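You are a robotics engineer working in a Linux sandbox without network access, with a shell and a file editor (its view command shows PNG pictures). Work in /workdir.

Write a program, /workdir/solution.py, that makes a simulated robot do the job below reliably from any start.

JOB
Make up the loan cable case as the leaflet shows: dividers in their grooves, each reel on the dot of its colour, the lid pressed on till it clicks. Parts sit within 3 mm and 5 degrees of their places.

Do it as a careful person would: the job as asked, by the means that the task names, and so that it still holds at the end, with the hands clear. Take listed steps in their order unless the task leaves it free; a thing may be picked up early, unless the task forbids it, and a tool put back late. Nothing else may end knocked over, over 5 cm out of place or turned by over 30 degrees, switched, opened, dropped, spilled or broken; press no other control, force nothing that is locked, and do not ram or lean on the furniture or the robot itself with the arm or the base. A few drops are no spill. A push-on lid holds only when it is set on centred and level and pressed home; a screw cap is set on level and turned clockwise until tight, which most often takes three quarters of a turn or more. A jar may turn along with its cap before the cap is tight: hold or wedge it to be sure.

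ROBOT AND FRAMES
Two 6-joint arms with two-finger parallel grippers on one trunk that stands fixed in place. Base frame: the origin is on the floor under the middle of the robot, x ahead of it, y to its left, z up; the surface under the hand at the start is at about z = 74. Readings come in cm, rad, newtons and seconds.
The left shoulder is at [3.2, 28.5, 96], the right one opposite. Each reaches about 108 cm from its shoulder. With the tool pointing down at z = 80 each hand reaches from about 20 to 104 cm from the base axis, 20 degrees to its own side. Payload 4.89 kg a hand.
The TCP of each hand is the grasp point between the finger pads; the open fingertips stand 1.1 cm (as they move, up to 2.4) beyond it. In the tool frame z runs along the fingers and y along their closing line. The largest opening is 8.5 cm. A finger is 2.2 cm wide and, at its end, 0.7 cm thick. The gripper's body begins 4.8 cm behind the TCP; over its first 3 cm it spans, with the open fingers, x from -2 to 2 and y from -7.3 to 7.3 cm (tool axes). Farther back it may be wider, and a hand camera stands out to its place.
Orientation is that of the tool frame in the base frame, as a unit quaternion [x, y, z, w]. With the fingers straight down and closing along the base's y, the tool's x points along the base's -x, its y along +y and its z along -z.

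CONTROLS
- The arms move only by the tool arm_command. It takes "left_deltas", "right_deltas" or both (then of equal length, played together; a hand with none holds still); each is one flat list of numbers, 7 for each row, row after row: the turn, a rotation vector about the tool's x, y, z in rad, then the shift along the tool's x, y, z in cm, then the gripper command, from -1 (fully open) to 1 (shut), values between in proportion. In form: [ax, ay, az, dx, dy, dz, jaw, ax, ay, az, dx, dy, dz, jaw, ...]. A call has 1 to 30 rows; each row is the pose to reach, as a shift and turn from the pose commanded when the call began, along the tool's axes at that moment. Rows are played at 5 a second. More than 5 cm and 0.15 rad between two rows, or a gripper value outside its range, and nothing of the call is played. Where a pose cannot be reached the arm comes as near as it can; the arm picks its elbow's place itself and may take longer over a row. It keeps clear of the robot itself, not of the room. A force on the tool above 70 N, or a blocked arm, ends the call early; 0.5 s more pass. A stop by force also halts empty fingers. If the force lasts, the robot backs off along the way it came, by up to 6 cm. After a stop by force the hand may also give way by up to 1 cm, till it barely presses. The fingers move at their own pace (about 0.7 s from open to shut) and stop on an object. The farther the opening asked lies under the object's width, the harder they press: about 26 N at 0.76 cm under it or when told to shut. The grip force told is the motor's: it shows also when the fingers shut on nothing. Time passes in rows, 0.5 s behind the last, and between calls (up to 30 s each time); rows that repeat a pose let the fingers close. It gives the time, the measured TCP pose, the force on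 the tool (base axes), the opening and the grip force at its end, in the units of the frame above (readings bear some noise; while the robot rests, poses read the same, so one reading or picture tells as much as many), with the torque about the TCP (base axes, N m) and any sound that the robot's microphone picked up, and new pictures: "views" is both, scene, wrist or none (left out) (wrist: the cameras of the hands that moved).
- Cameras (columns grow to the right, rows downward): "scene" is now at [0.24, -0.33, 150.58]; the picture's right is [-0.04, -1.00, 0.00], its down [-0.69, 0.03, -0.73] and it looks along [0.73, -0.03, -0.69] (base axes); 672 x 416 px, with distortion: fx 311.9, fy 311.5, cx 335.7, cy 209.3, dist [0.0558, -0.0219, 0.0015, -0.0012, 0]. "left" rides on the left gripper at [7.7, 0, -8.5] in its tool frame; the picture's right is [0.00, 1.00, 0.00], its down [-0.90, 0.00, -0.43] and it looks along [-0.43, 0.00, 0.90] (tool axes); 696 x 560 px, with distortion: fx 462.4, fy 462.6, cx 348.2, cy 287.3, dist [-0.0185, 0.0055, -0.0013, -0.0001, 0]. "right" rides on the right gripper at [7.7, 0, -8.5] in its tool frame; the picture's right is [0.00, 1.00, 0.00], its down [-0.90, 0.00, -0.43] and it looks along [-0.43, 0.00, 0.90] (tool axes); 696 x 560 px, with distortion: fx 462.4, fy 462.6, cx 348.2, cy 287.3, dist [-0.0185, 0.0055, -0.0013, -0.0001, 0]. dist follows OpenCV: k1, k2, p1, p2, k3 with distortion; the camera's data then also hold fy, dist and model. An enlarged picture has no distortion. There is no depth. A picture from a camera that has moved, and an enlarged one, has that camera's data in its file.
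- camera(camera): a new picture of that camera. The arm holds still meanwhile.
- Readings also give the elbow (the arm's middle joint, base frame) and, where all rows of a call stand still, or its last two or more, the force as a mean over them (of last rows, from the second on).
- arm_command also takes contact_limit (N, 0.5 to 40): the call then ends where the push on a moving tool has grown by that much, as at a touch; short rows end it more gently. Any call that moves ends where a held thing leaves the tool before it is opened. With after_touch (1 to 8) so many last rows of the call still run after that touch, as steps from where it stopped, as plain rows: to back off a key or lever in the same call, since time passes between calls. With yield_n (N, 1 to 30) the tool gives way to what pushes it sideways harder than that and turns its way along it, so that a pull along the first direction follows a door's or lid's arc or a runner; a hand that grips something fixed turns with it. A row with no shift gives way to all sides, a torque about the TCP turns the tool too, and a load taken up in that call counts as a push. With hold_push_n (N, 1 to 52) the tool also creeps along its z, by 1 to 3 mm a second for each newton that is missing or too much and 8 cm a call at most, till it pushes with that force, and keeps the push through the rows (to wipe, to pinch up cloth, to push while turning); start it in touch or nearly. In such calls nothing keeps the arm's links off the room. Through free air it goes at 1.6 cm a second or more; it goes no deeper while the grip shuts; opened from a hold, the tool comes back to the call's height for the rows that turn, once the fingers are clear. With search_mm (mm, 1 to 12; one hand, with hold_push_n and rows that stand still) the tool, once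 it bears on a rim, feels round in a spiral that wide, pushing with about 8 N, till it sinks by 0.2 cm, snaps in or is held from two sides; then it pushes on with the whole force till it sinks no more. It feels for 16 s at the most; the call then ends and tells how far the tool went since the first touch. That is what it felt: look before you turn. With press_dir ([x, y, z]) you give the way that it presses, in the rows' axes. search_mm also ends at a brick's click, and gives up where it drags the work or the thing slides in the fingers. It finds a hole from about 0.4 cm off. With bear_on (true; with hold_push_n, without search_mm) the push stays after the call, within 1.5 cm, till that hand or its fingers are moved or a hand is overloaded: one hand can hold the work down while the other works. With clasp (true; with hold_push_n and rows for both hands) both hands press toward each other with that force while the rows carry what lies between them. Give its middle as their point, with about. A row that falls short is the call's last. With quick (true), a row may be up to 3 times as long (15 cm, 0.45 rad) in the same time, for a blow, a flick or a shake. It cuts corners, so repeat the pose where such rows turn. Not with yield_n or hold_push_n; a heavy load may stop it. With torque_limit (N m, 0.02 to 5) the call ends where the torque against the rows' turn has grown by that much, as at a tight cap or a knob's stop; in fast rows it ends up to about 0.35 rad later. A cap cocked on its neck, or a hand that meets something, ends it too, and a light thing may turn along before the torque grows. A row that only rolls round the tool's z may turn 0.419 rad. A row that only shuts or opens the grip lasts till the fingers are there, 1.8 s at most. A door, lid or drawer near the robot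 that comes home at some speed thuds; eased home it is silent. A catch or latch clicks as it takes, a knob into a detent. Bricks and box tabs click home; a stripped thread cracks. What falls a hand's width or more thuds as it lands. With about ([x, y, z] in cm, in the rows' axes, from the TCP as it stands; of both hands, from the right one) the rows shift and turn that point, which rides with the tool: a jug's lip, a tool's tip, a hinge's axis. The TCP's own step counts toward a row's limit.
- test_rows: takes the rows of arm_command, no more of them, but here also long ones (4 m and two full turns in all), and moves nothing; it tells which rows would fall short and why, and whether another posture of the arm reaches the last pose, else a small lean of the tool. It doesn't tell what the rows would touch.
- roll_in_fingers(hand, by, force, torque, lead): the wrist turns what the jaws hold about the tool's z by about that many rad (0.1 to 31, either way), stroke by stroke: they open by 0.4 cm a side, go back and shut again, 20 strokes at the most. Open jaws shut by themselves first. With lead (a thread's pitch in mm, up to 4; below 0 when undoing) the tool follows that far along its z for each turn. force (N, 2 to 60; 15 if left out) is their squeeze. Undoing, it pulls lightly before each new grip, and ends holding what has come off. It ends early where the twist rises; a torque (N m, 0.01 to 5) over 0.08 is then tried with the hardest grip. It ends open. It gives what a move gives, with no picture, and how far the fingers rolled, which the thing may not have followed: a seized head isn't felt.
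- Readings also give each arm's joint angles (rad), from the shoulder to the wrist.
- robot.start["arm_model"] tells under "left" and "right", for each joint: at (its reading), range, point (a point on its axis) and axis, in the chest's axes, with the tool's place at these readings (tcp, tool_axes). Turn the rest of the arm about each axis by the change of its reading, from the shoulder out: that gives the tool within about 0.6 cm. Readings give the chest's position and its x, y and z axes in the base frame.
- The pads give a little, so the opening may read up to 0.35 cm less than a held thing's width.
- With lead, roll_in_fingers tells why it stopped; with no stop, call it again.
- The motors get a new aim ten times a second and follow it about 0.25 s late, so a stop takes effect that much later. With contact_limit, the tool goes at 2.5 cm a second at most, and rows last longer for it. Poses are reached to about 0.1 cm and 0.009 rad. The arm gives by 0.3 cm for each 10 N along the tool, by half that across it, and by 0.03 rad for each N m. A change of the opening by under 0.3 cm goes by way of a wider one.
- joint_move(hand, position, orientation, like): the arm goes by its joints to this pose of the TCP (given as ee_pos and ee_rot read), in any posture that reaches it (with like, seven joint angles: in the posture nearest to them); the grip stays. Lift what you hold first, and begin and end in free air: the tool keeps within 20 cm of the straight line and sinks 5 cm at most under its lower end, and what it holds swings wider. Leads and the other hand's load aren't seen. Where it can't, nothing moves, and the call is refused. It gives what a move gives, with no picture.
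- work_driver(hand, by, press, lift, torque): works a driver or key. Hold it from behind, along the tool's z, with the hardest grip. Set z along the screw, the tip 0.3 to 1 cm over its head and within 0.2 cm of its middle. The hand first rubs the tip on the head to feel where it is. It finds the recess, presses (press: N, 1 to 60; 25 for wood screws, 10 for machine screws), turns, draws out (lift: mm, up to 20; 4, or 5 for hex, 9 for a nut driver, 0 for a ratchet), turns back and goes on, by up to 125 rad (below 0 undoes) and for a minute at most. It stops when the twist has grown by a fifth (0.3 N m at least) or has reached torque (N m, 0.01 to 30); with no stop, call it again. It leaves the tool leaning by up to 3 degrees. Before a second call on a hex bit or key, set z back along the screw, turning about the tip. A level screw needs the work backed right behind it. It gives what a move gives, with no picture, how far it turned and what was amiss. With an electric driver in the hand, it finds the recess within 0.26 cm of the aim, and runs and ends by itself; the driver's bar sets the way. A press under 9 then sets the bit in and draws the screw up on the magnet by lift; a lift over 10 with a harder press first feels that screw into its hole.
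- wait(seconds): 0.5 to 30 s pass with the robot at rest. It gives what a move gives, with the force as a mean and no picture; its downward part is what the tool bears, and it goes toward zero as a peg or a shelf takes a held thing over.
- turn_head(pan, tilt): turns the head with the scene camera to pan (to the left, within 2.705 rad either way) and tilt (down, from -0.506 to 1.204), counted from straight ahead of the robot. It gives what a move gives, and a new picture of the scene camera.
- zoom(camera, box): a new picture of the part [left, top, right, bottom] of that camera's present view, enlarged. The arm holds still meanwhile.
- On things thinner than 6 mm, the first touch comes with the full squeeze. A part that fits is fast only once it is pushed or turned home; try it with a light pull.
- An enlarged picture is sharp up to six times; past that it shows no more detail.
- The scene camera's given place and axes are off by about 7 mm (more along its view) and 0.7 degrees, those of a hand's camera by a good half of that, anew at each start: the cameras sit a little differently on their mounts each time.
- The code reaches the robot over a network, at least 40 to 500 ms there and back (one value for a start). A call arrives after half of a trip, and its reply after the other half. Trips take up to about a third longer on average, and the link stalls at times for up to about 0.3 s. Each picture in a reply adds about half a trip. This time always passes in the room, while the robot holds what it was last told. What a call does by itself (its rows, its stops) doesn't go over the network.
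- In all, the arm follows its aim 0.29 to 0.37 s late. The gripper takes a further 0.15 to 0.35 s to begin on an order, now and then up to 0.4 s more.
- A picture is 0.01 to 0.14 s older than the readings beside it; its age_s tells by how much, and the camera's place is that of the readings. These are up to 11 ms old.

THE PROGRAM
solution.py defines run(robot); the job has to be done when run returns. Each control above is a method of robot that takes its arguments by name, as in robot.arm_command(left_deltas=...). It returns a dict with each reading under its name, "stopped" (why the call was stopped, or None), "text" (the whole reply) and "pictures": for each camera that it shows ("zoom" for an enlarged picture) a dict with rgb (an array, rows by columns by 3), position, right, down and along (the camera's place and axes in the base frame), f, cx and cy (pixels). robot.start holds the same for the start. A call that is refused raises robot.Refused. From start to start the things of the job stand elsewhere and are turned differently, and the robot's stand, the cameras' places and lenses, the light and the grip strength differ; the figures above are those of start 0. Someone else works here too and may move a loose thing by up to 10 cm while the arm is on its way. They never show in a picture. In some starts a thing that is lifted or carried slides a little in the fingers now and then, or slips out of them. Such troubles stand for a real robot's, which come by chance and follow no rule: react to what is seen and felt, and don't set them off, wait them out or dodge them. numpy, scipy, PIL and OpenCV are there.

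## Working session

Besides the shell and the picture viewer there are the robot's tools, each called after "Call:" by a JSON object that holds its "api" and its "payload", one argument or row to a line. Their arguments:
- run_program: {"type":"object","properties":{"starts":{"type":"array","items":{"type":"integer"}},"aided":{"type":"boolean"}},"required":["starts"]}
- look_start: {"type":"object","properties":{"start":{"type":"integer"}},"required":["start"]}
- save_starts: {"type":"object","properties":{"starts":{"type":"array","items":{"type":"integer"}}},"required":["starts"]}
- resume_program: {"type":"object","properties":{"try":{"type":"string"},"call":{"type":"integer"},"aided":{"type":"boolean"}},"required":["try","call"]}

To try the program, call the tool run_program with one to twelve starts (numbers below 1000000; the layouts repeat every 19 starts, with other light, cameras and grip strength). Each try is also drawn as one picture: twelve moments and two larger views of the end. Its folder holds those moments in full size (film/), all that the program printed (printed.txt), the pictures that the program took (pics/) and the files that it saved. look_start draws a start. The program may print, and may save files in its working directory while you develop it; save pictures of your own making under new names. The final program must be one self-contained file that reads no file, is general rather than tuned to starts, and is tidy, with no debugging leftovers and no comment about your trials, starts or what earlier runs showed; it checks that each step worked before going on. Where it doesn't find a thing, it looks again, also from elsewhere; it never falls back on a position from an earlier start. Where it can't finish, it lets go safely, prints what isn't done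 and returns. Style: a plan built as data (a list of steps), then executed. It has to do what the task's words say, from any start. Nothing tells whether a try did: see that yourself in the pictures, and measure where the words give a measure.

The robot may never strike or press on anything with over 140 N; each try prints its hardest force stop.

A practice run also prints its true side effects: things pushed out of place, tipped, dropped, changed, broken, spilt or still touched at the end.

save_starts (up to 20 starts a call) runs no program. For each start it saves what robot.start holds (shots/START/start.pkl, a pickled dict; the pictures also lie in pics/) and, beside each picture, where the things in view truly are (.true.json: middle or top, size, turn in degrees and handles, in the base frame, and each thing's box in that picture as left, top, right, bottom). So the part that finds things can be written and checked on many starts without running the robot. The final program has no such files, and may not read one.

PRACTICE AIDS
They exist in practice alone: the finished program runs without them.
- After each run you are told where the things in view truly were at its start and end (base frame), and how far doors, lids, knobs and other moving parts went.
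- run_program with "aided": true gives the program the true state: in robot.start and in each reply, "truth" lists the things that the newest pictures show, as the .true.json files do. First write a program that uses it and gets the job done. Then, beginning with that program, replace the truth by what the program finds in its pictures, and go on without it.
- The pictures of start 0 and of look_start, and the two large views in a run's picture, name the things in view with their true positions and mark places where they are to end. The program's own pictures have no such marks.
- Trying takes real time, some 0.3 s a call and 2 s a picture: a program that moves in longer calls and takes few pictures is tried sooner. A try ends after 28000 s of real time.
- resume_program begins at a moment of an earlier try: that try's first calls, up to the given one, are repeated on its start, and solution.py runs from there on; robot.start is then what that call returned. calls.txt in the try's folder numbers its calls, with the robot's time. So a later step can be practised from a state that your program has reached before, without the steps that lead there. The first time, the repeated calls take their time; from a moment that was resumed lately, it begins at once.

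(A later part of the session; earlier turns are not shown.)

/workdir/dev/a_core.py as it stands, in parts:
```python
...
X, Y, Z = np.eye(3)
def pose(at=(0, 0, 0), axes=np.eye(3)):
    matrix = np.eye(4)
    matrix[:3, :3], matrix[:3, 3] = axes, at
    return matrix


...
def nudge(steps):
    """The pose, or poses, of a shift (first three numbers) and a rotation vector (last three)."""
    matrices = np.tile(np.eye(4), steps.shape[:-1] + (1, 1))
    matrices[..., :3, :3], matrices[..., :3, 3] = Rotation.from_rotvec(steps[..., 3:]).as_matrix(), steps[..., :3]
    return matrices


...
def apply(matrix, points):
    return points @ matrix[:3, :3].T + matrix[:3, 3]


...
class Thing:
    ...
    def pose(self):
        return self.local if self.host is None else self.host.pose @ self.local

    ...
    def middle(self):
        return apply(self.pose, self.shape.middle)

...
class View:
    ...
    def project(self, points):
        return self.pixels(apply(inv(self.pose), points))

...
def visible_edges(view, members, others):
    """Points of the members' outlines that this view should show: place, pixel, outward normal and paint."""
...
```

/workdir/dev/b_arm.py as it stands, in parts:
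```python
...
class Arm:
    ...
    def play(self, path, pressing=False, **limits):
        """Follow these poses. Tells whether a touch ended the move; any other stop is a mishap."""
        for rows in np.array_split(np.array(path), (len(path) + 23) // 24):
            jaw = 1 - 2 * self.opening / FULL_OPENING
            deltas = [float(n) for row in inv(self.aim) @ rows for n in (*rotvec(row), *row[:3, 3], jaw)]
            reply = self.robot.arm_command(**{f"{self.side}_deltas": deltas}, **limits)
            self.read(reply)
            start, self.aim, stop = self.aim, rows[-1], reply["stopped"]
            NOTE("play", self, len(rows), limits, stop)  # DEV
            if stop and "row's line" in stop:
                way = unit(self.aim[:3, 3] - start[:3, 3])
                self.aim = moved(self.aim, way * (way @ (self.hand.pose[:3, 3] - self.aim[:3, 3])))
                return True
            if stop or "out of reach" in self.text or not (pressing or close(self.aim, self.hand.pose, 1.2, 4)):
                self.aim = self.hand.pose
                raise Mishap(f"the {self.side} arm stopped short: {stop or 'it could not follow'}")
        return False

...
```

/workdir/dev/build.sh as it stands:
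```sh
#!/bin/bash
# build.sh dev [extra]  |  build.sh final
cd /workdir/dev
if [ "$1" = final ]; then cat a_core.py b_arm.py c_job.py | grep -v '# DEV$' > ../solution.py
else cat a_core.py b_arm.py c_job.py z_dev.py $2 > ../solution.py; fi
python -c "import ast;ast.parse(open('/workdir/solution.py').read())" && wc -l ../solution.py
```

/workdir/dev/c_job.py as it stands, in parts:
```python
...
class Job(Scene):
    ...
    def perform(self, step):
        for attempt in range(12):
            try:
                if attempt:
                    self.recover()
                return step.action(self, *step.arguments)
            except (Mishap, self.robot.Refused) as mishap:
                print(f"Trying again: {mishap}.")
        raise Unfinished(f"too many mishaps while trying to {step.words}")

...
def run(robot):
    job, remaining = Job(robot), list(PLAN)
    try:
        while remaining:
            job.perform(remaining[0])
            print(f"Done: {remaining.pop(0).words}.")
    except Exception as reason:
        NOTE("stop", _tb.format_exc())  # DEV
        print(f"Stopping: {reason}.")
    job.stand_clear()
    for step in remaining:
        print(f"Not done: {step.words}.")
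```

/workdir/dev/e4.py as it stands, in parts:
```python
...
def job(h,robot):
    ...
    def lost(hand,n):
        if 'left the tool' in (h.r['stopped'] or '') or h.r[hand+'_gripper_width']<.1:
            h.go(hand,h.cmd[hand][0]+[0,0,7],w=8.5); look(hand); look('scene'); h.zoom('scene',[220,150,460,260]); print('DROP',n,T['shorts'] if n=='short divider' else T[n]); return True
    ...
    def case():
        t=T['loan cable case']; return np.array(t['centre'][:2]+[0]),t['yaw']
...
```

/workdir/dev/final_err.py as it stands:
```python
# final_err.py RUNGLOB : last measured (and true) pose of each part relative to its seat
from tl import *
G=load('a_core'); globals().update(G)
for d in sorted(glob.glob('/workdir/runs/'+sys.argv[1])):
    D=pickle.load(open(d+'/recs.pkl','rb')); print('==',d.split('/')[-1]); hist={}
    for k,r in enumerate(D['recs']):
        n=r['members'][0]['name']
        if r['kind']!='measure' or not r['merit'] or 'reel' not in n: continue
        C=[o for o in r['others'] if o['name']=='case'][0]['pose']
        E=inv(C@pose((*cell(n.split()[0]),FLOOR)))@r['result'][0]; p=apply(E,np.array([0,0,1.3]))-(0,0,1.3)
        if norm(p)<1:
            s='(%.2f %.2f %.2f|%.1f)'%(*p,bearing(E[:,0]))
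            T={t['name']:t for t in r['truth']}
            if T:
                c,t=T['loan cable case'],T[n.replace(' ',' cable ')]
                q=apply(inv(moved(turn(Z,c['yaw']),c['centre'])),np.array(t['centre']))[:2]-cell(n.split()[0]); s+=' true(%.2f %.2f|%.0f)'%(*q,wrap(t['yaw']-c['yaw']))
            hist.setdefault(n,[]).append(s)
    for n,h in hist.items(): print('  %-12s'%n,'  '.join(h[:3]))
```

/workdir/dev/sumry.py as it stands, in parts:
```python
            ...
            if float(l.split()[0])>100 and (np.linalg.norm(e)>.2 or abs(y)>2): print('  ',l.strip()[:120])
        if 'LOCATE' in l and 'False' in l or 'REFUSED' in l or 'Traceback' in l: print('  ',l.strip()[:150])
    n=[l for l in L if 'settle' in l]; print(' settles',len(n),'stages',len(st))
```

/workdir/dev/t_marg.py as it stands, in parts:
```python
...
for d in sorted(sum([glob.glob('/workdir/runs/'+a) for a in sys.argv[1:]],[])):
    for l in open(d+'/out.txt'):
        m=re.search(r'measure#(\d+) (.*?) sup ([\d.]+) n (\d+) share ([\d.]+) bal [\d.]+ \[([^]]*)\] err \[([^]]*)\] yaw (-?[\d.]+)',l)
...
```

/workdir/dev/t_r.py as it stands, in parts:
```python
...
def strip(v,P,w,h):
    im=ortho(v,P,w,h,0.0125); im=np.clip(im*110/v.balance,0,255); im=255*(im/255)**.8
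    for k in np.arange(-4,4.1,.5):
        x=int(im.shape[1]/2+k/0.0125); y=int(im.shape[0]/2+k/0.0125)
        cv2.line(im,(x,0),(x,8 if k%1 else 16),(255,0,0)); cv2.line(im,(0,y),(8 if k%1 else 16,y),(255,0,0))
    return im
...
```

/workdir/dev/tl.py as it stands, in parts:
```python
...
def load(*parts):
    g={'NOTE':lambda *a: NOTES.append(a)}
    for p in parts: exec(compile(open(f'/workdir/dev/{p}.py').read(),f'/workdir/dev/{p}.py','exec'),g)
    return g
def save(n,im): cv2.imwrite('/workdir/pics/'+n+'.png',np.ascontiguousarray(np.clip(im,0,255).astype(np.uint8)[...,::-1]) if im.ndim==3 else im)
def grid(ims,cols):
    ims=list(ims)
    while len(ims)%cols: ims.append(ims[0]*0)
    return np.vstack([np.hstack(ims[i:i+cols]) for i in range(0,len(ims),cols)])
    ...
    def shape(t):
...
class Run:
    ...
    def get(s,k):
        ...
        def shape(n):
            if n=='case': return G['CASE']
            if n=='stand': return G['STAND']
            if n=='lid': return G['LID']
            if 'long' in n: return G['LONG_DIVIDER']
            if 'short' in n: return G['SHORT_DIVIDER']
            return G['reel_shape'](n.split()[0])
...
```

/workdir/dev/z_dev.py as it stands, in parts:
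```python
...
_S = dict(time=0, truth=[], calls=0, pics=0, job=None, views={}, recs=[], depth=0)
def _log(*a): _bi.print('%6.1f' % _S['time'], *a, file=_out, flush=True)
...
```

```bash
cd /workdir/dev && python final_err.py '015_*' > /tmp/fe.txt; python - <<'E'
import re,numpy as np
P=[];Y=[]
for l in open('/tmp/fe.txt'):
    m=re.findall(r'true\((\S+) (\S+)\|(\S+)\)',l)
    if m: P.append(np.hypot(float(m[-1][0]),float(m[-1][1]))); Y.append(abs(float(m[-1][2])))
print(np.sort(P)[-8:].round(2),np.sort(Y)[-8:],len(P))
E
cat > x_drop.py <<'E'

import random as _random
_D = dict(carry=None, at=None, rng=None, n={})
_P = {'divider': 0.5, 'reel': 0.3, 'lid': 0.7}
def _inject(name, k):
    job = _S['job']
    if name != 'arm_command' or not job: return k
    _D['rng'] = rng = _D['rng'] or _random.Random(int(abs(job.arms[0].hand.pose[:3, 3].sum()) * 1e4))
    for arm in job.arms:
        key, part = f'{arm.side}_deltas', arm.load
        if key not in k or not part or arm.opening or job.closed or 'contact_limit' in k: continue
        seat = (job.case.pose @ part.seats[0])[:2, 3]
        if _D['carry'] is not arm.source or _D.get('part') is not part:
            _D['carry'], _D['part'] = arm.source, part
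            far = norm(part.middle[:2] - seat)
            first = part.name not in _D['n']; _D['n'][part.name] = 1
            _D['at'] = (rng.uniform(1, far) if rng.random() < 0.4 else rng.uniform(0.5, 13)) if first and rng.random() < _P[part.name.split()[-1]] else None
        if _D['at'] is None: continue
        rows = np.array(k[key]).reshape(-1, 7)
        d = norm((arm.aim @ nudge(rows[:, [3, 4, 5, 0, 1, 2]]) @ part.local)[:, :2, 3] - seat, axis=1)
        if (d < _D['at']).any():
            r = int(np.argmax(d < _D['at'])); rows = np.vstack([rows[:r + 1]] + [rows[r]] * 6)[:30]
            rows[r:r + 4, 6] = max(-1, 1 - 2 * (arm.width + 2.5) / 8.5)
            _log('INJECT', part.name, 'row', r, 'dist %.1f' % d[r]); _D['at'] = None
            return dict(k, **{key: [float(x) for x in rows.ravel()]})
    return k
_print = print
def print(*a):
    _log('>>', *a)
    if str(a[0]).startswith(('Stop', 'While')): _bi.print('%.0f' % _S['time'], *a)
E
cat > story.py <<'E'
# story.py RUNGLOB : mishaps of runs in short
import sys,glob,re
for d in sorted(glob.glob('/workdir/runs/'+sys.argv[1])):
    out=[]
    for l in open(d+'/out.txt'):
        t=l.split()[0].split('.')[0] if l.split() else ''
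        l=l.strip()
        if 'INJECT' in l: out.append('\n   '+t+' DROP '+l.split('INJECT ')[1].replace(' divider','').replace(' reel',''))
        elif '>> ' in l and 'Done' not in l and 'Not done' not in l:
            m=l.split('>> ')[1].replace('Trying again: ','')
            if 'could not follow' in m or 'left the tool' in m: m='~'
            out.append('['+(t+' ' if m!='~' else '')+re.sub(r'\b[Tt]he ','',m)[:70]+']')
        elif 'LOCATE' in l and float(t)>90 and 'tilt' in l and out and float(l.split('/')[-1])>5: out.append('tilt'+l.split('/')[-1])
        elif 'LOCATE' in l and 'False' in l and float(t)>90: out.append('miss')
        elif 'Traceback' in l and 'stop' not in l: out.append('TRACEBACK')
    print('==',d.split('/')[-1],' '.join(out))
E
./build.sh dev x_drop.py
```

```text
[0.27 0.27 0.28 0.29 0.3  0.32 0.36 0.42] [ 1.  1.  2.  2.  2.  2.  3. 10.] 72
1644 ../solution.py
```

Call:
{"api": "run_program", "payload": {
  "starts": [31,32,33,34,35,36,37,38,39,40,41,42],
  "aided": true
}}

```text
start 31: the program ran to its end; ended at 492 s after 255 calls; force stops 0; side effects: none; picture: runs/016_start31/film.png
truly, at the start (base frame, cm): loan cable case middle [83.1, 0.4, 75.8], turned -119.0 degrees; yellow cable reel middle [67.6, -30.8, 75.4], turned -148.0 degrees; green cable reel middle [81.6, -20.7, 75.4], turned -47.0 degrees; white cable reel middle [68.4, -18.1, 75.4], turned 60.0 degrees; blue cable reel middle [94.3, -34.7, 75.4], turned 125.0 degrees; orange cable reel middle [95.5, -21.1, 75.4], turned -130.0 degrees; red cable reel middle [80.4, -32.8, 75.4], turned -52.0 degrees; long divider middle [77.3, 27.0, 76.5], turned -110.0 degrees; short divider middle [68.8, 30.1, 76.5], turned -110.0 degrees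; short divider middle [73.0, 28.5, 76.5], turned -110.0 degrees; clear case lid middle [91.4, 31.3, 75.3], turned -79.0 degrees; divider stand middle [73.0, 28.5, 75.0], turned -110.0 degrees
truly, at the end (base frame, cm): loan cable case middle [84.2, -0.5, 75.8], turned -125.0 degrees; yellow cable reel middle [67.6, -30.8, 75.4], turned -148.0 degrees; green cable reel middle [81.6, -20.7, 75.4], turned -47.0 degrees; white cable reel middle [68.4, -18.1, 75.4], turned 60.0 degrees; blue cable reel middle [94.3, -34.7, 75.4], turned 125.0 degrees; orange cable reel middle [95.5, -21.1, 75.4], turned -130.0 degrees; red cable reel middle [80.4, -32.8, 75.4], turned -52.0 degrees; long divider middle [82.3, 4.9, 76.5], turned -122.0 degrees; short divider middle [68.8, 30.1, 76.5], turned -110.0 degrees; short divider middle [73.0, 28.6, 76.5], turned -110.0 degrees; clear case lid middle [91.4, 31.3, 75.3], turned -79.0 degrees; divider stand middle [73.0, 28.6, 75.0], turned -110.0 degrees
488 Stopping: too many mishaps while trying to put the long divider into its grooves.
END t=492 calls=255 pics=62 cpu=51

start 32: the program ran to its end; ended at 1111 s after 610 calls; force stops 0; side effects: none; picture: runs/016_start32/film.png
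truly, at the start (base frame, cm): loan cable case middle [84.3, -2.4, 75.8], turned -95.0 degrees; yellow cable reel middle [70.3, -32.2, 75.4], turned -141.0 degrees; green cable reel middle [81.8, -20.4, 75.4], turned -48.0 degrees; white cable reel middle [71.0, -22.7, 75.4], turned 18.0 degrees; blue cable reel middle [91.3, -31.0, 75.4], turned 111.0 degrees; orange cable reel middle [92.2, -21.2, 75.4], turned -149.0 degrees; red cable reel middle [79.8, -32.5, 75.4], turned -19.0 degrees; long divider middle [77.3, 23.3, 76.5], turned -108.0 degrees; short divider middle [68.8, 26.1, 76.5], turned -108.0 degrees; short divider middle [73.1, 24.7, 76.5], turned -108.0 degrees; clear case lid middle [91.8, 27.6, 75.3], turned -96.0 degrees; divider stand middle [73.1, 24.7, 75.0], turned -108.0 degrees
truly, at the end (base frame, cm): loan cable case middle [84.2, -1.9, 75.8], turned -95.0 degrees; yellow cable reel middle [88.2, 4.4, 75.8], turned -97.0 degrees; green cable reel middle [87.7, -2.2, 75.8], turned -96.0 degrees; white cable reel middle [86.8, -8.8, 75.8], turned -95.0 degrees; blue cable reel middle [81.5, 5.0, 75.8], turned -95.0 degrees; orange cable reel middle [80.9, -1.5, 75.8], turned -96.0 degrees; red cable reel middle [80.3, -8.2, 75.8], turned -94.0 degrees; long divider middle [84.2, -1.9, 75.7], turned 85.0 degrees; short divider middle [84.5, 1.4, 75.7], turned 175.0 degrees; short divider middle [83.9, -5.2, 75.7], turned -5.0 degrees; clear case lid middle [84.2, -1.9, 78.2], turned -96.0 degrees; divider stand middle [73.2, 24.6, 75.0], turned -109.0 degrees
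END t=1111 calls=610 pics=155 cpu=60

start 33: the program ran to its end; ended at 593 s after 302 calls; force stops 0; side effects: none; picture: runs/016_start33/film.png
truly, at the start (base frame, cm): loan cable case middle [86.3, -0.1, 75.8], turned -73.0 degrees; yellow cable reel middle [68.9, -33.6, 75.4], turned -160.0 degrees; green cable reel middle [81.5, -21.0, 75.4], turned -50.0 degrees; white cable reel middle [68.7, -21.0, 75.4], turned 65.0 degrees; blue cable reel middle [94.2, -32.9, 75.4], turned 127.0 degrees; orange cable reel middle [92.3, -21.4, 75.4], turned -153.0 degrees; red cable reel middle [81.6, -35.6, 75.4], turned -44.0 degrees; long divider middle [79.6, 31.2, 76.5], turned -72.0 degrees; short divider middle [71.0, 28.4, 76.5], turned -72.0 degrees; short divider middle [75.3, 29.8, 76.5], turned -72.0 degrees; clear case lid middle [97.4, 29.4, 75.3], turned -83.0 degrees; divider stand middle [75.3, 29.8, 75.0], turned -72.0 degrees
truly, at the end (base frame, cm): loan cable case middle [86.9, -0.2, 75.8], turned -75.0 degrees; yellow cable reel middle [68.9, -33.6, 75.4], turned -160.0 degrees; green cable reel middle [84.8, -6.2, 77.3], turned -164.0 degrees; white cable reel middle [91.8, -5.7, 75.8], turned -74.0 degrees; blue cable reel middle [94.2, -32.9, 75.4], turned 127.0 degrees; orange cable reel middle [92.3, -21.4, 75.4], turned -153.0 degrees; red cable reel middle [81.6, -35.6, 75.4], turned -44.0 degrees; long divider middle [86.9, -0.2, 75.7], turned -75.0 degrees; short divider middle [86.0, 3.0, 75.7], turned 15.0 degrees; short divider middle [87.7, -3.4, 75.7], turned -165.0 degrees; clear case lid middle [97.4, 29.4, 75.3], turned -83.0 degrees; divider stand middle [75.3, 29.8, 75.0], turned -72.0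 degrees
586 Stopping: too many mishaps while trying to put the green reel on its dot.
END t=593 calls=302 pics=84 cpu=52

start 34: the program ran to its end; ended at 399 s after 218 calls; force stops 0; side effects: none; picture: runs/016_start34/film.png
truly, at the start (base frame, cm): loan cable case middle [81.5, -1.5, 75.8], turned -89.0 degrees; yellow cable reel middle [70.6, -30.9, 75.4], turned -127.0 degrees; green cable reel middle [81.2, -19.5, 75.4], turned -68.0 degrees; white cable reel middle [71.8, -20.9, 75.4], turned 46.0 degrees; blue cable reel middle [94.7, -30.8, 75.4], turned 144.0 degrees; orange cable reel middle [96.2, -18.3, 75.4], turned -121.0 degrees; red cable reel middle [83.5, -33.2, 75.4], turned -58.0 degrees; long divider middle [75.3, 21.5, 76.5], turned -100.0 degrees; short divider middle [66.4, 23.1, 76.5], turned -100.0 degrees; short divider middle [70.8, 22.3, 76.5], turned -100.0 degrees; clear case lid middle [88.5, 29.4, 75.3], turned -92.0 degrees; divider stand middle [70.8, 22.3, 75.0], turned -100.0 degrees
truly, at the end (base frame, cm): loan cable case middle [81.5, -1.5, 75.8], turned -89.0 degrees; yellow cable reel middle [70.6, -30.9, 75.4], turned -127.0 degrees; green cable reel middle [81.2, -19.5, 75.4], turned -68.0 degrees; white cable reel middle [71.8, -20.9, 75.4], turned 46.0 degrees; blue cable reel middle [94.7, -30.8, 75.4], turned 144.0 degrees; orange cable reel middle [96.2, -18.3, 75.4], turned -121.0 degrees; red cable reel middle [83.5, -33.2, 75.4], turned -58.0 degrees; long divider middle [78.5, 11.3, 74.1], turned 173.0 degrees; short divider middle [66.4, 23.1, 76.5], turned -100.0 degrees; short divider middle [70.9, 22.3, 76.5], turned -100.0 degrees; clear case lid middle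 [88.5, 29.4, 75.3], turned -92.0 degrees; divider stand middle [70.9, 22.3, 75.0], turned -100.0 degrees
395 Stopping: too many mishaps while trying to put the long divider into its grooves.
END t=399 calls=218 pics=61 cpu=47

start 35: the program ran to its end; ended at 1107 s after 583 calls; force stops 0; side effects: none; picture: runs/016_start35/film.png
truly, at the start (base frame, cm): loan cable case middle [85.6, -1.0, 75.8], turned -100.0 degrees; yellow cable reel middle [72.6, -36.3, 75.4], turned -174.0 degrees; green cable reel middle [81.5, -21.0, 75.4], turned -50.0 degrees; white cable reel middle [72.3, -20.2, 75.4], turned 16.0 degrees; blue cable reel middle [93.5, -32.7, 75.4], turned 127.0 degrees; orange cable reel middle [100.3, -13.9, 75.4], turned -145.0 degrees; red cable reel middle [83.8, -31.0, 75.4], turned -38.0 degrees; long divider middle [78.8, 25.1, 76.5], turned -83.0 degrees; short divider middle [69.9, 24.0, 76.5], turned -83.0 degrees; short divider middle [74.3, 24.5, 76.5], turned -83.0 degrees; clear case lid middle [94.8, 31.0, 75.3], turned -90.0 degrees; divider stand middle [74.3, 24.5, 75.0], turned -83.0 degrees
truly, at the end (base frame, cm): loan cable case middle [85.4, -1.3, 75.8], turned -100.0 degrees; yellow cable reel middle [72.6, -36.3, 75.4], turned -174.0 degrees; green cable reel middle [81.5, -21.0, 75.4], turned -50.0 degrees; white cable reel middle [87.2, -8.1, 77.0], turned -71.0 degrees; blue cable reel middle [93.5, -32.7, 75.4], turned 127.0 degrees; orange cable reel middle [100.3, -13.9, 75.4], turned -145.0 degrees; red cable reel middle [83.8, -31.0, 75.4], turned -38.0 degrees; long divider middle [85.3, -1.2, 75.7], turned -100.0 degrees; short divider middle [86.0, 2.1, 75.7], turned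 -10.0 degrees; short divider middle [84.8, -4.5, 75.7], turned -10.0 degrees; clear case lid middle [94.8, 31.0, 75.3], turned -90.0 degrees; divider stand middle [74.9, 24.6, 75.0], turned -83.0 degrees
1102 Stopping: too many mishaps while trying to put the white reel on its dot.
END t=1107 calls=583 pics=169 cpu=91

start 36: the program ran to its end; ended at 1198 s after 592 calls; force stops 0; side effects: none; picture: runs/016_start36/film.png
truly, at the start (base frame, cm): loan cable case middle [80.2, -0.8, 75.8], turned -94.0 degrees; yellow cable reel middle [71.7, -31.4, 75.4], turned -142.0 degrees; green cable reel middle [81.5, -21.0, 75.4], turned -50.0 degrees; white cable reel middle [70.5, -20.2, 75.4], turned 54.0 degrees; blue cable reel middle [103.1, -28.9, 75.4], turned 114.0 degrees; orange cable reel middle [94.0, -18.8, 75.4], turned -160.0 degrees; red cable reel middle [82.8, -31.7, 75.4], turned -13.0 degrees; long divider middle [77.3, 22.0, 76.5], turned -77.0 degrees; short divider middle [68.5, 20.0, 76.5], turned -77.0 degrees; short divider middle [72.9, 21.0, 76.5], turned -77.0 degrees; clear case lid middle [91.7, 27.8, 75.3], turned -83.0 degrees; divider stand middle [72.9, 21.0, 75.0], turned -77.0 degrees
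truly, at the end (base frame, cm): loan cable case middle [80.1, -1.0, 75.8], turned -94.0 degrees; yellow cable reel middle [84.0, 5.3, 75.8], turned -96.0 degrees; green cable reel middle [83.5, -1.3, 75.8], turned -94.0 degrees; white cable reel middle [82.9, -7.9, 75.8], turned -93.0 degrees; blue cable reel middle [77.4, 5.8, 75.8], turned -94.0 degrees; orange cable reel middle [76.7, -0.7, 75.8], turned -94.0 degrees; red cable reel middle [76.3, -7.3, 75.8], turned -95.0 degrees; long divider middle [80.1, -1.0, 75.7], turned -94.0 degrees; short divider middle [80.4, 2.3, 75.7], turned -4.0 degrees; short divider middle [79.9, -4.3, 75.7], turned 176.0 degrees; clear case lid middle [80.1, -1.0, 78.2], turned -94.0 degrees; divider stand middle [73.0, 21.1, 75.0], turned -78.0 degrees
END t=1198 calls=592 pics=148 cpu=60

start 37: the program ran to its end; ended at 870 s after 447 calls; force stops 0; side effects: none; picture: runs/016_start37/film.png
truly, at the start (base frame, cm): loan cable case middle [77.7, -1.4, 75.8], turned -93.0 degrees; yellow cable reel middle [70.8, -35.5, 75.4], turned -149.0 degrees; green cable reel middle [80.5, -18.1, 75.4], turned -83.0 degrees; white cable reel middle [69.7, -22.5, 75.4], turned 56.0 degrees; blue cable reel middle [94.3, -34.1, 75.4], turned 137.0 degrees; orange cable reel middle [92.7, -17.6, 75.4], turned -125.0 degrees; red cable reel middle [81.3, -29.1, 75.4], turned -64.0 degrees; long divider middle [75.8, 23.1, 76.5], turned -93.0 degrees; short divider middle [66.8, 23.6, 76.5], turned -93.0 degrees; short divider middle [71.3, 23.4, 76.5], turned -93.0 degrees; clear case lid middle [98.9, 22.8, 75.3], turned -71.0 degrees; divider stand middle [71.3, 23.4, 75.0], turned -93.0 degrees
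truly, at the end (base frame, cm): loan cable case middle [77.2, 35.6, 77.0], turned -91.0 degrees; yellow cable reel middle [70.8, -35.5, 75.4], turned -149.0 degrees; green cable reel middle [80.5, -18.1, 75.4], turned -83.0 degrees; white cable reel middle [69.7, -22.5, 75.4], turned 56.0 degrees; blue cable reel middle [94.3, -34.1, 75.4], turned 137.0 degrees; orange cable reel middle [92.7, -17.6, 75.4], turned -125.0 degrees; red cable reel middle [81.3, -29.1, 75.4], turned -64.0 degrees; long divider middle [77.2, 35.7, 76.9], turned -91.0 degrees; short divider middle [77.4, 39.2, 78.1], turned 175.0 degrees; short divider middle [77.2, 32.4, 77.3], turned 179.0 degrees; clear case lid middle [98.9, 22.8, 75.3], turned -71.0 degrees; divider stand middle [71.3, 23.4, 75.0], turned -93.0 degrees
854 Stopping: the case is nowhere to be seen.
END t=869 calls=447 pics=126 cpu=86

start 38: the program ran to its end; ended at 992 s after 485 calls; force stops 0; side effects: none; picture: runs/016_start38/film.png
truly, at the start (base frame, cm): loan cable case middle [84.4, -0.9, 75.8], turned -102.0 degrees; yellow cable reel middle [71.0, -36.0, 75.4], turned -165.0 degrees; green cable reel middle [81.5, -21.0, 75.4], turned -50.0 degrees; white cable reel middle [70.7, -20.1, 75.4], turned 60.0 degrees; blue cable reel middle [91.9, -32.5, 75.4], turned 148.0 degrees; orange cable reel middle [95.9, -20.4, 75.4], turned -127.0 degrees; red cable reel middle [80.1, -35.8, 75.4], turned -27.0 degrees; long divider middle [78.0, 23.9, 76.5], turned -65.0 degrees; short divider middle [69.8, 20.2, 76.5], turned -65.0 degrees; short divider middle [73.9, 22.0, 76.5], turned -65.0 degrees; clear case lid middle [93.0, 23.7, 75.3], turned -101.0 degrees; divider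 stand middle [73.9, 22.0, 75.0], turned -65.0 degrees
truly, at the end (base frame, cm): loan cable case middle [84.4, -0.9, 75.8], turned -102.0 degrees; yellow cable reel middle [89.1, 4.9, 75.8], turned -103.0 degrees; green cable reel middle [87.7, -1.7, 75.8], turned -103.0 degrees; white cable reel middle [86.3, -8.1, 75.8], turned -102.0 degrees; blue cable reel middle [82.7, 6.3, 75.8], turned -103.0 degrees; orange cable reel middle [81.2, -0.3, 75.8], turned -103.0 degrees; red cable reel middle [79.7, -6.8, 75.8], turned -103.0 degrees; long divider middle [84.4, -0.9, 75.7], turned -102.0 degrees; short divider middle [85.2, 2.3, 75.7], turned -12.0 degrees; short divider middle [83.8, -4.2, 75.7], turned 168.0 degrees; clear case lid middle [84.4, -0.9, 78.2], turned -102.0 degrees; divider stand middle [74.0, 22.1, 75.0], turned -65.0 degrees
END t=992 calls=485 pics=125 cpu=48

start 39: the program ran to its end; ended at 939 s after 493 calls; force stops 0; side effects: none; picture: runs/016_start39/film.png
truly, at the start (base frame, cm): loan cable case middle [84.1, -0.8, 75.8], turned -105.0 degrees; yellow cable reel middle [68.7, -32.2, 75.4], turned -144.0 degrees; green cable reel middle [81.7, -18.8, 75.4], turned -40.0 degrees; white cable reel middle [71.7, -22.5, 75.4], turned 68.0 degrees; blue cable reel middle [94.7, -33.0, 75.4], turned 121.0 degrees; orange cable reel middle [93.0, -18.6, 75.4], turned -128.0 degrees; red cable reel middle [84.2, -29.4, 75.4], turned -48.0 degrees; long divider middle [79.7, 28.4, 76.5], turned -100.0 degrees; short divider middle [70.8, 29.9, 76.5], turned -100.0 degrees; short divider middle [75.3, 29.1, 76.5], turned -100.0 degrees; clear case lid middle [97.5, 23.3, 75.3], turned -90.0 degrees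; divider stand middle [75.3, 29.1, 75.0], turned -100.0 degrees
truly, at the end (base frame, cm): loan cable case middle [84.2, -0.9, 75.8], turned -106.0 degrees; yellow cable reel middle [89.2, 4.7, 75.8], turned -106.0 degrees; green cable reel middle [87.4, -1.8, 75.8], turned -108.0 degrees; white cable reel middle [85.5, -8.2, 75.8], turned -106.0 degrees; blue cable reel middle [82.9, 6.5, 75.8], turned -106.0 degrees; orange cable reel middle [80.9, 0.1, 75.8], turned -106.0 degrees; red cable reel middle [79.0, -6.3, 75.8], turned -107.0 degrees; long divider middle [84.2, -0.8, 75.7], turned -106.0 degrees; short divider middle [85.1, 2.4, 75.7], turned 164.0 degrees; short divider middle [83.2, -4.1, 75.7], turned -16.0 degrees; clear case lid middle [84.2, -0.9, 78.2], turned -106.0 degrees; divider stand middle [75.1, 29.2, 75.0], turned -99.0 degrees
END t=939 calls=493 pics=123 cpu=51

start 40: the program ran to its end; ended at 587 s after 334 calls; force stops 0; side effects: none; picture: runs/016_start40/film.png
truly, at the start (base frame, cm): loan cable case middle [82.2, -0.8, 75.8], turned -81.0 degrees; yellow cable reel middle [69.6, -33.6, 75.4], turned -163.0 degrees; green cable reel middle [81.6, -20.3, 75.4], turned -53.0 degrees; white cable reel middle [70.3, -20.7, 75.4], turned 47.0 degrees; blue cable reel middle [102.2, -28.3, 75.4], turned 140.0 degrees; orange cable reel middle [90.8, -23.8, 75.4], turned -107.0 degrees; red cable reel middle [87.4, -32.7, 75.4], turned -12.0 degrees; long divider middle [77.7, 26.0, 76.5], turned -112.0 degrees; short divider middle [69.4, 29.3, 76.5], turned -112.0 degrees; short divider middle [73.5, 27.6, 76.5], turned -112.0 degrees; clear case lid middle [91.1, 25.1, 75.3], turned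 -92.0 degrees; divider stand middle [73.5, 27.6, 75.0], turned -112.0 degrees
truly, at the end (base frame, cm): loan cable case middle [82.1, -0.9, 75.8], turned -81.0 degrees; yellow cable reel middle [69.6, -33.6, 75.4], turned -163.0 degrees; green cable reel middle [81.6, -20.3, 75.4], turned -53.0 degrees; white cable reel middle [70.3, -20.7, 75.4], turned 47.0 degrees; blue cable reel middle [102.2, -28.3, 75.4], turned 140.0 degrees; orange cable reel middle [90.8, -23.8, 75.4], turned -107.0 degrees; red cable reel middle [87.4, -32.7, 75.4], turned -12.0 degrees; long divider middle [82.1, -0.9, 75.7], turned -81.0 degrees; short divider middle [66.3, 29.8, 74.1], turned -108.0 degrees; short divider middle [82.6, -4.2, 75.7], turned 9.0 degrees; clear case lid middle [91.1, 25.1, 75.3], turned -92.0 degrees; divider stand middle [73.6, 27.6, 75.0], turned -112.0 degrees
583 Stopping: too many mishaps while trying to put the second short divider into its grooves.
END t=587 calls=334 pics=92 cpu=51

start 41: the program ran to its end; ended at 777 s after 414 calls; force stops 0; side effects: none; picture: runs/016_start41/film.png
truly, at the start (base frame, cm): loan cable case middle [80.0, -0.8, 75.8], turned -109.0 degrees; yellow cable reel middle [68.9, -30.7, 75.4], turned -127.0 degrees; green cable reel middle [81.6, -20.3, 75.4], turned -54.0 degrees; white cable reel middle [71.2, -19.3, 75.4], turned 49.0 degrees; blue cable reel middle [91.5, -33.5, 75.4], turned 136.0 degrees; orange cable reel middle [91.3, -23.7, 75.4], turned -152.0 degrees; red cable reel middle [79.9, -35.6, 75.4], turned -48.0 degrees; long divider middle [75.6, 23.5, 76.5], turned -91.0 degrees; short divider middle [66.6, 23.6, 76.5], turned -91.0 degrees; short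 divider middle [71.1, 23.6, 76.5], turned -91.0 degrees; clear case lid middle [91.4, 29.4, 75.3], turned -127.0 degrees; divider stand middle [71.1, 23.6, 75.0], turned -91.0 degrees
truly, at the end (base frame, cm): loan cable case middle [79.9, -1.0, 75.8], turned -109.0 degrees; yellow cable reel middle [85.4, 4.3, 75.8], turned -109.0 degrees; green cable reel middle [83.1, -2.0, 75.8], turned -110.0 degrees; white cable reel middle [80.8, -8.3, 75.8], turned -112.0 degrees; blue cable reel middle [79.0, 6.4, 75.8], turned -110.0 degrees; orange cable reel middle [76.9, 0.1, 75.8], turned -107.0 degrees; red cable reel middle [74.7, -6.0, 75.8], turned -110.0 degrees; long divider middle [79.9, -1.0, 75.7], turned -109.0 degrees; short divider middle [81.0, 2.2, 75.7], turned -19.0 degrees; short divider middle [78.9, -4.1, 75.7], turned -19.0 degrees; clear case lid middle [79.9, -1.0, 78.2], turned -109.0 degrees; divider stand middle [71.1, 23.6, 75.0], turned -91.0 degrees
END t=777 calls=414 pics=110 cpu=48

start 42: the program ran to its end; ended at 937 s after 498 calls; force stops 0; side effects: none; picture: runs/016_start42/film.png
truly, at the start (base frame, cm): loan cable case middle [80.7, 2.5, 75.8], turned -81.0 degrees; yellow cable reel middle [71.2, -34.7, 75.4], turned -161.0 degrees; green cable reel middle [81.4, -19.1, 75.4], turned -49.0 degrees; white cable reel middle [69.1, -21.9, 75.4], turned 67.0 degrees; blue cable reel middle [91.5, -31.0, 75.4], turned 133.0 degrees; orange cable reel middle [92.4, -16.4, 75.4], turned -154.0 degrees; red cable reel middle [80.8, -34.9, 75.4], turned -39.0 degrees; long divider middle [77.5, 29.3, 76.5], turned -102.0 degrees; short divider middle [68.7, 31.1, 76.5], turned -102.0 degrees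; short divider middle [73.1, 30.2, 76.5], turned -102.0 degrees; clear case lid middle [98.5, 27.5, 75.3], turned -80.0 degrees; divider stand middle [73.1, 30.2, 75.0], turned -102.0 degrees
truly, at the end (base frame, cm): loan cable case middle [80.8, 2.6, 75.8], turned -81.0 degrees; yellow cable reel middle [83.1, 9.8, 75.8], turned -81.0 degrees; green cable reel middle [84.0, 3.3, 75.8], turned -82.0 degrees; white cable reel middle [85.1, -3.4, 75.8], turned -82.0 degrees; blue cable reel middle [76.6, 8.7, 75.8], turned -81.0 degrees; orange cable reel middle [77.6, 2.3, 75.8], turned -80.0 degrees; red cable reel middle [78.6, -4.5, 75.8], turned -82.0 degrees; long divider middle [80.8, 2.6, 75.7], turned 99.0 degrees; short divider middle [80.2, 5.9, 75.7], turned -171.0 degrees; short divider middle [81.3, -0.6, 75.7], turned 9.0 degrees; clear case lid middle [80.8, 2.6, 78.2], turned -81.0 degrees; divider stand middle [73.1, 30.2, 75.0], turned -102.0 degrees
END t=937 calls=498 pics=127 cpu=57
```

```bash
cd /workdir/dev && python story.py '016_*'
```

```text
== 016_start31 
   118 DROP long row 8 dist 7.4 [~] tilt90 [164 fingers missed long divider.] tilt90 [197 fingers missed long divider.] tilt90 [231 fingers missed long divider.] tilt90 [262 fingers missed long divider.] tilt90 [293 fingers missed long divider.] tilt90 [327 fingers missed long divider.] tilt90 [361 fingers missed long divider.] tilt90 [391 fingers missed long divider.] tilt90 [425 fingers missed long divider.] tilt90 [457 fingers missed long divider.] tilt90 [487 fingers missed long divider.] [487 Stopping: too many mishaps while trying to put long divider into its g]
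== 016_start32 [143 long divider caught on its way in; lifting it again.] [146 long divider has shifted in fingers.] 
   243 DROP first short row 18 dist 0.0 [255 first short divider slipped out.] 
   467 DROP green row 5 dist 7.0 [~] tilt32 tilt32 
   771 DROP orange row 9 dist 2.3 [~] 
   909 DROP blue row 7 dist 4.9 [~] tilt6 [1008 lid is no longer where it was.] 
   1042 DROP lid row 8 dist 21.3 [~]
== 016_start33 
   381 DROP green row 6 dist 9.2 [~] tilt90 [401 there is no way to grasp green reel.] tilt90 [437 fingers missed green reel.] tilt90 [449 there is no way to grasp green reel.] tilt90 [463 there is no way to grasp green reel.] tilt90 [478 there is no way to grasp green reel.] tilt90 [492 there is no way to grasp green reel.] tilt90 [506 there is no way to grasp green reel.] tilt90 [542 fingers missed green reel.] tilt90 [557 there is no way to grasp green reel.] tilt90 [572 there is no way to grasp green reel.] tilt90 [586 there is no way to grasp green reel.] [586 Stopping: too many mishaps while trying to put green reel on its dot.]
== 016_start34 
   150 DROP long row 1 dist 9.5 [~] tilt90 tilt90 [188 there is no way to grasp long divider.] tilt90 [223 fingers missed long divider.] tilt90 [255 fingers missed long divider.] tilt90 [270 there is no way to grasp long divider.] tilt90 [288 there is no way to grasp long divider.] tilt90 [306 there is no way to grasp long divider.] tilt90 [324 there is no way to grasp long divider.] tilt90 [342 there is no way to grasp long divider.] tilt90 [359 there is no way to grasp long divider.] tilt90 [377 there is no way to grasp long divider.] tilt90 [394 there is no way to grasp long divider.] [394 Stopping: too many mishaps while trying to put long divider into its g]
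== 016_start35 
   124 DROP long row 10 dist 2.5 [~] tilt87 
   268 DROP first short row 4 dist 23.4 [~] tilt90 tilt14 
   496 DROP white row 15 dist 2.3 [~] miss miss miss tilt30 tilt30 [589 there is no way to grasp white reel.] miss miss miss tilt30 tilt30 [655 there is no way to grasp white reel.] tilt30 [662 there is no way to grasp white reel.] miss miss miss miss miss tilt30 tilt30 [763 there is no way to grasp white reel.] tilt30 [775 there is no way to grasp white reel.] miss miss tilt30 miss tilt30 tilt30 [838 there is no way to grasp white reel.] miss tilt30 tilt30 [858 there is no way to grasp white reel.] miss miss tilt30 tilt30 [900 there is no way to grasp white reel.] tilt30 [910 there is no way to grasp white reel.] miss miss tilt30 miss tilt30 miss miss miss miss miss tilt30 miss tilt30 tilt30 [1096 there is no way to grasp white reel.] tilt30 [1102 there is no way to grasp white reel.] [1102 Stopping: too many mishaps while trying to put white reel on its dot.]
== 016_start36 
   201 DROP first short row 12 dist 0.0 [213 first short divider slipped out.] tilt90 
   482 DROP green row 5 dist 7.5 [~] [678 red reel is no longer where it was.] [~] 
   828 DROP orange row 9 dist 2.5 [~] 
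   918 DROP blue row 8 dist 3.7 [~] 
   1095 DROP lid row 6 dist 16.7 [~] tilt10 [~]
== 016_start37 [123 long divider slipped out.] 
   220 DROP first short row 10 dist 8.7 [~] tilt89 [262 fingers missed first short divider.] tilt89 
   411 DROP second short row 13 dist 1.9 [~] tilt93 miss miss miss [645 second short divider cannot be made out in fingers.] miss miss miss miss miss miss miss miss miss miss miss miss [853 Stopping: case is nowhere to be seen.]
== 016_start38 
   200 DROP first short row 11 dist 2.3 [~] tilt81 [~]
== 016_start39 
   125 DROP long row 10 dist 3.2 [~] tilt90 
   257 DROP first short row 14 dist 2.3 [~] tilt91 
   575 DROP yellow row 15 dist 5.0 [~] 
   721 DROP orange row 9 dist 0.0 [731 orange reel slipped out.]
== 016_start40 
   115 DROP long row 10 dist 14.8 [~] tilt90 [155 fingers missed long divider.] tilt90 
   269 DROP first short row 15 dist 1.3 [~] 
   373 DROP second short row 1 dist 27.2 [~] tilt90 tilt90 [412 there is no way to grasp second short divider.] tilt90 [430 there is no way to grasp second short divider.] tilt90 [447 there is no way to grasp second short divider.] tilt90 [464 there is no way to grasp second short divider.] tilt90 [481 there is no way to grasp second short divider.] tilt90 [498 there is no way to grasp second short divider.] tilt90 [515 there is no way to grasp second short divider.] tilt90 [532 there is no way to grasp second short divider.] tilt90 [549 there is no way to grasp second short divider.] tilt90 [566 there is no way to grasp second short divider.] tilt90 [582 there is no way to grasp second short divider.] [582 Stopping: too many mishaps while trying to put second short divider in]
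== 016_start41 
   441 DROP yellow row 11 dist 12.1 [~] tilt7
== 016_start42 
   190 DROP first short row 12 dist 4.5 [~] tilt99 [215 left arm finds no way.] tilt99 [233 left arm finds no way.] tilt99 [251 left arm finds no way.] tilt99 
   623 DROP red row 10 dist 7.0 [~] 
   712 DROP orange row 11 dist 0.0 [721 orange reel slipped out.] 
   804 DROP blue row 12 dist 18.2 [~] tilt56
```

```bash
cd /workdir/dev && cat > t_at.py <<'E'
# t_at.py RUN:TIME[:name] ... : crops of the last views of the thing measured before that time
from tl import *
G=load('a_core'); globals().update(G)
ims=[]
for a in sys.argv[1:]:
    run,t,*n=a.split(':'); R=Run(G,run)
    ks=[k for k,r in enumerate(R.recs) if r['time']<=float(t) and r['kind']=='measure' and r['merit'] and (not n or n[0] in r['members'][0]['name'])]
    members,views,others,r=R.get(ks[-1]); members[0].pose=r['result'][0]
    for v in (views[0],views[-1]):
        m=members[0]; px=v.project(apply(m.pose,m.shape.corners)); lo,hi=px.min(0)-25,px.max(0)+25
        sc=float(np.clip(min(440/(hi-lo)[0],330/(hi-lo)[1]),.7,2.2))
        im=cv2.resize(np.clip(v.rgb*110/v.balance,0,255).astype(np.uint8),None,fx=sc,fy=sc,interpolation=cv2.INTER_CUBIC)
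        for p in v.project(visible_edges(v,[m],others)[0][::2]): cv2.circle(im,tuple(np.round((p+.5)*sc-.5).astype(int)),1,(0,255,255),-1)
        im=(255*(cv2.getRectSubPix(im,(440,330),tuple(map(float,(lo+hi)/2*sc)))/255.)**.75).astype(np.uint8)
        cv2.putText(im,a,(3,14),0,.5,(255,255,0),1); ims.append(im)
save('d',grid(ims,4))
E
python t_at.py 016_start31:150:long 016_start33:401:green 016_start34:188:long 016_start35:589:white 016_start37:450:second 016_start40:412:second; ls ../runs/016_start31; tail -3 ../runs/016_start31/printed.txt | cut -c1-300
```

```text
calls.txt
film
film.png
out.txt
pics
printed.txt
recs.pkl
solution.py
488 Stopping: too many mishaps while trying to put the long divider into its grooves.
END t=492 calls=255 pics=62 cpu=51
```

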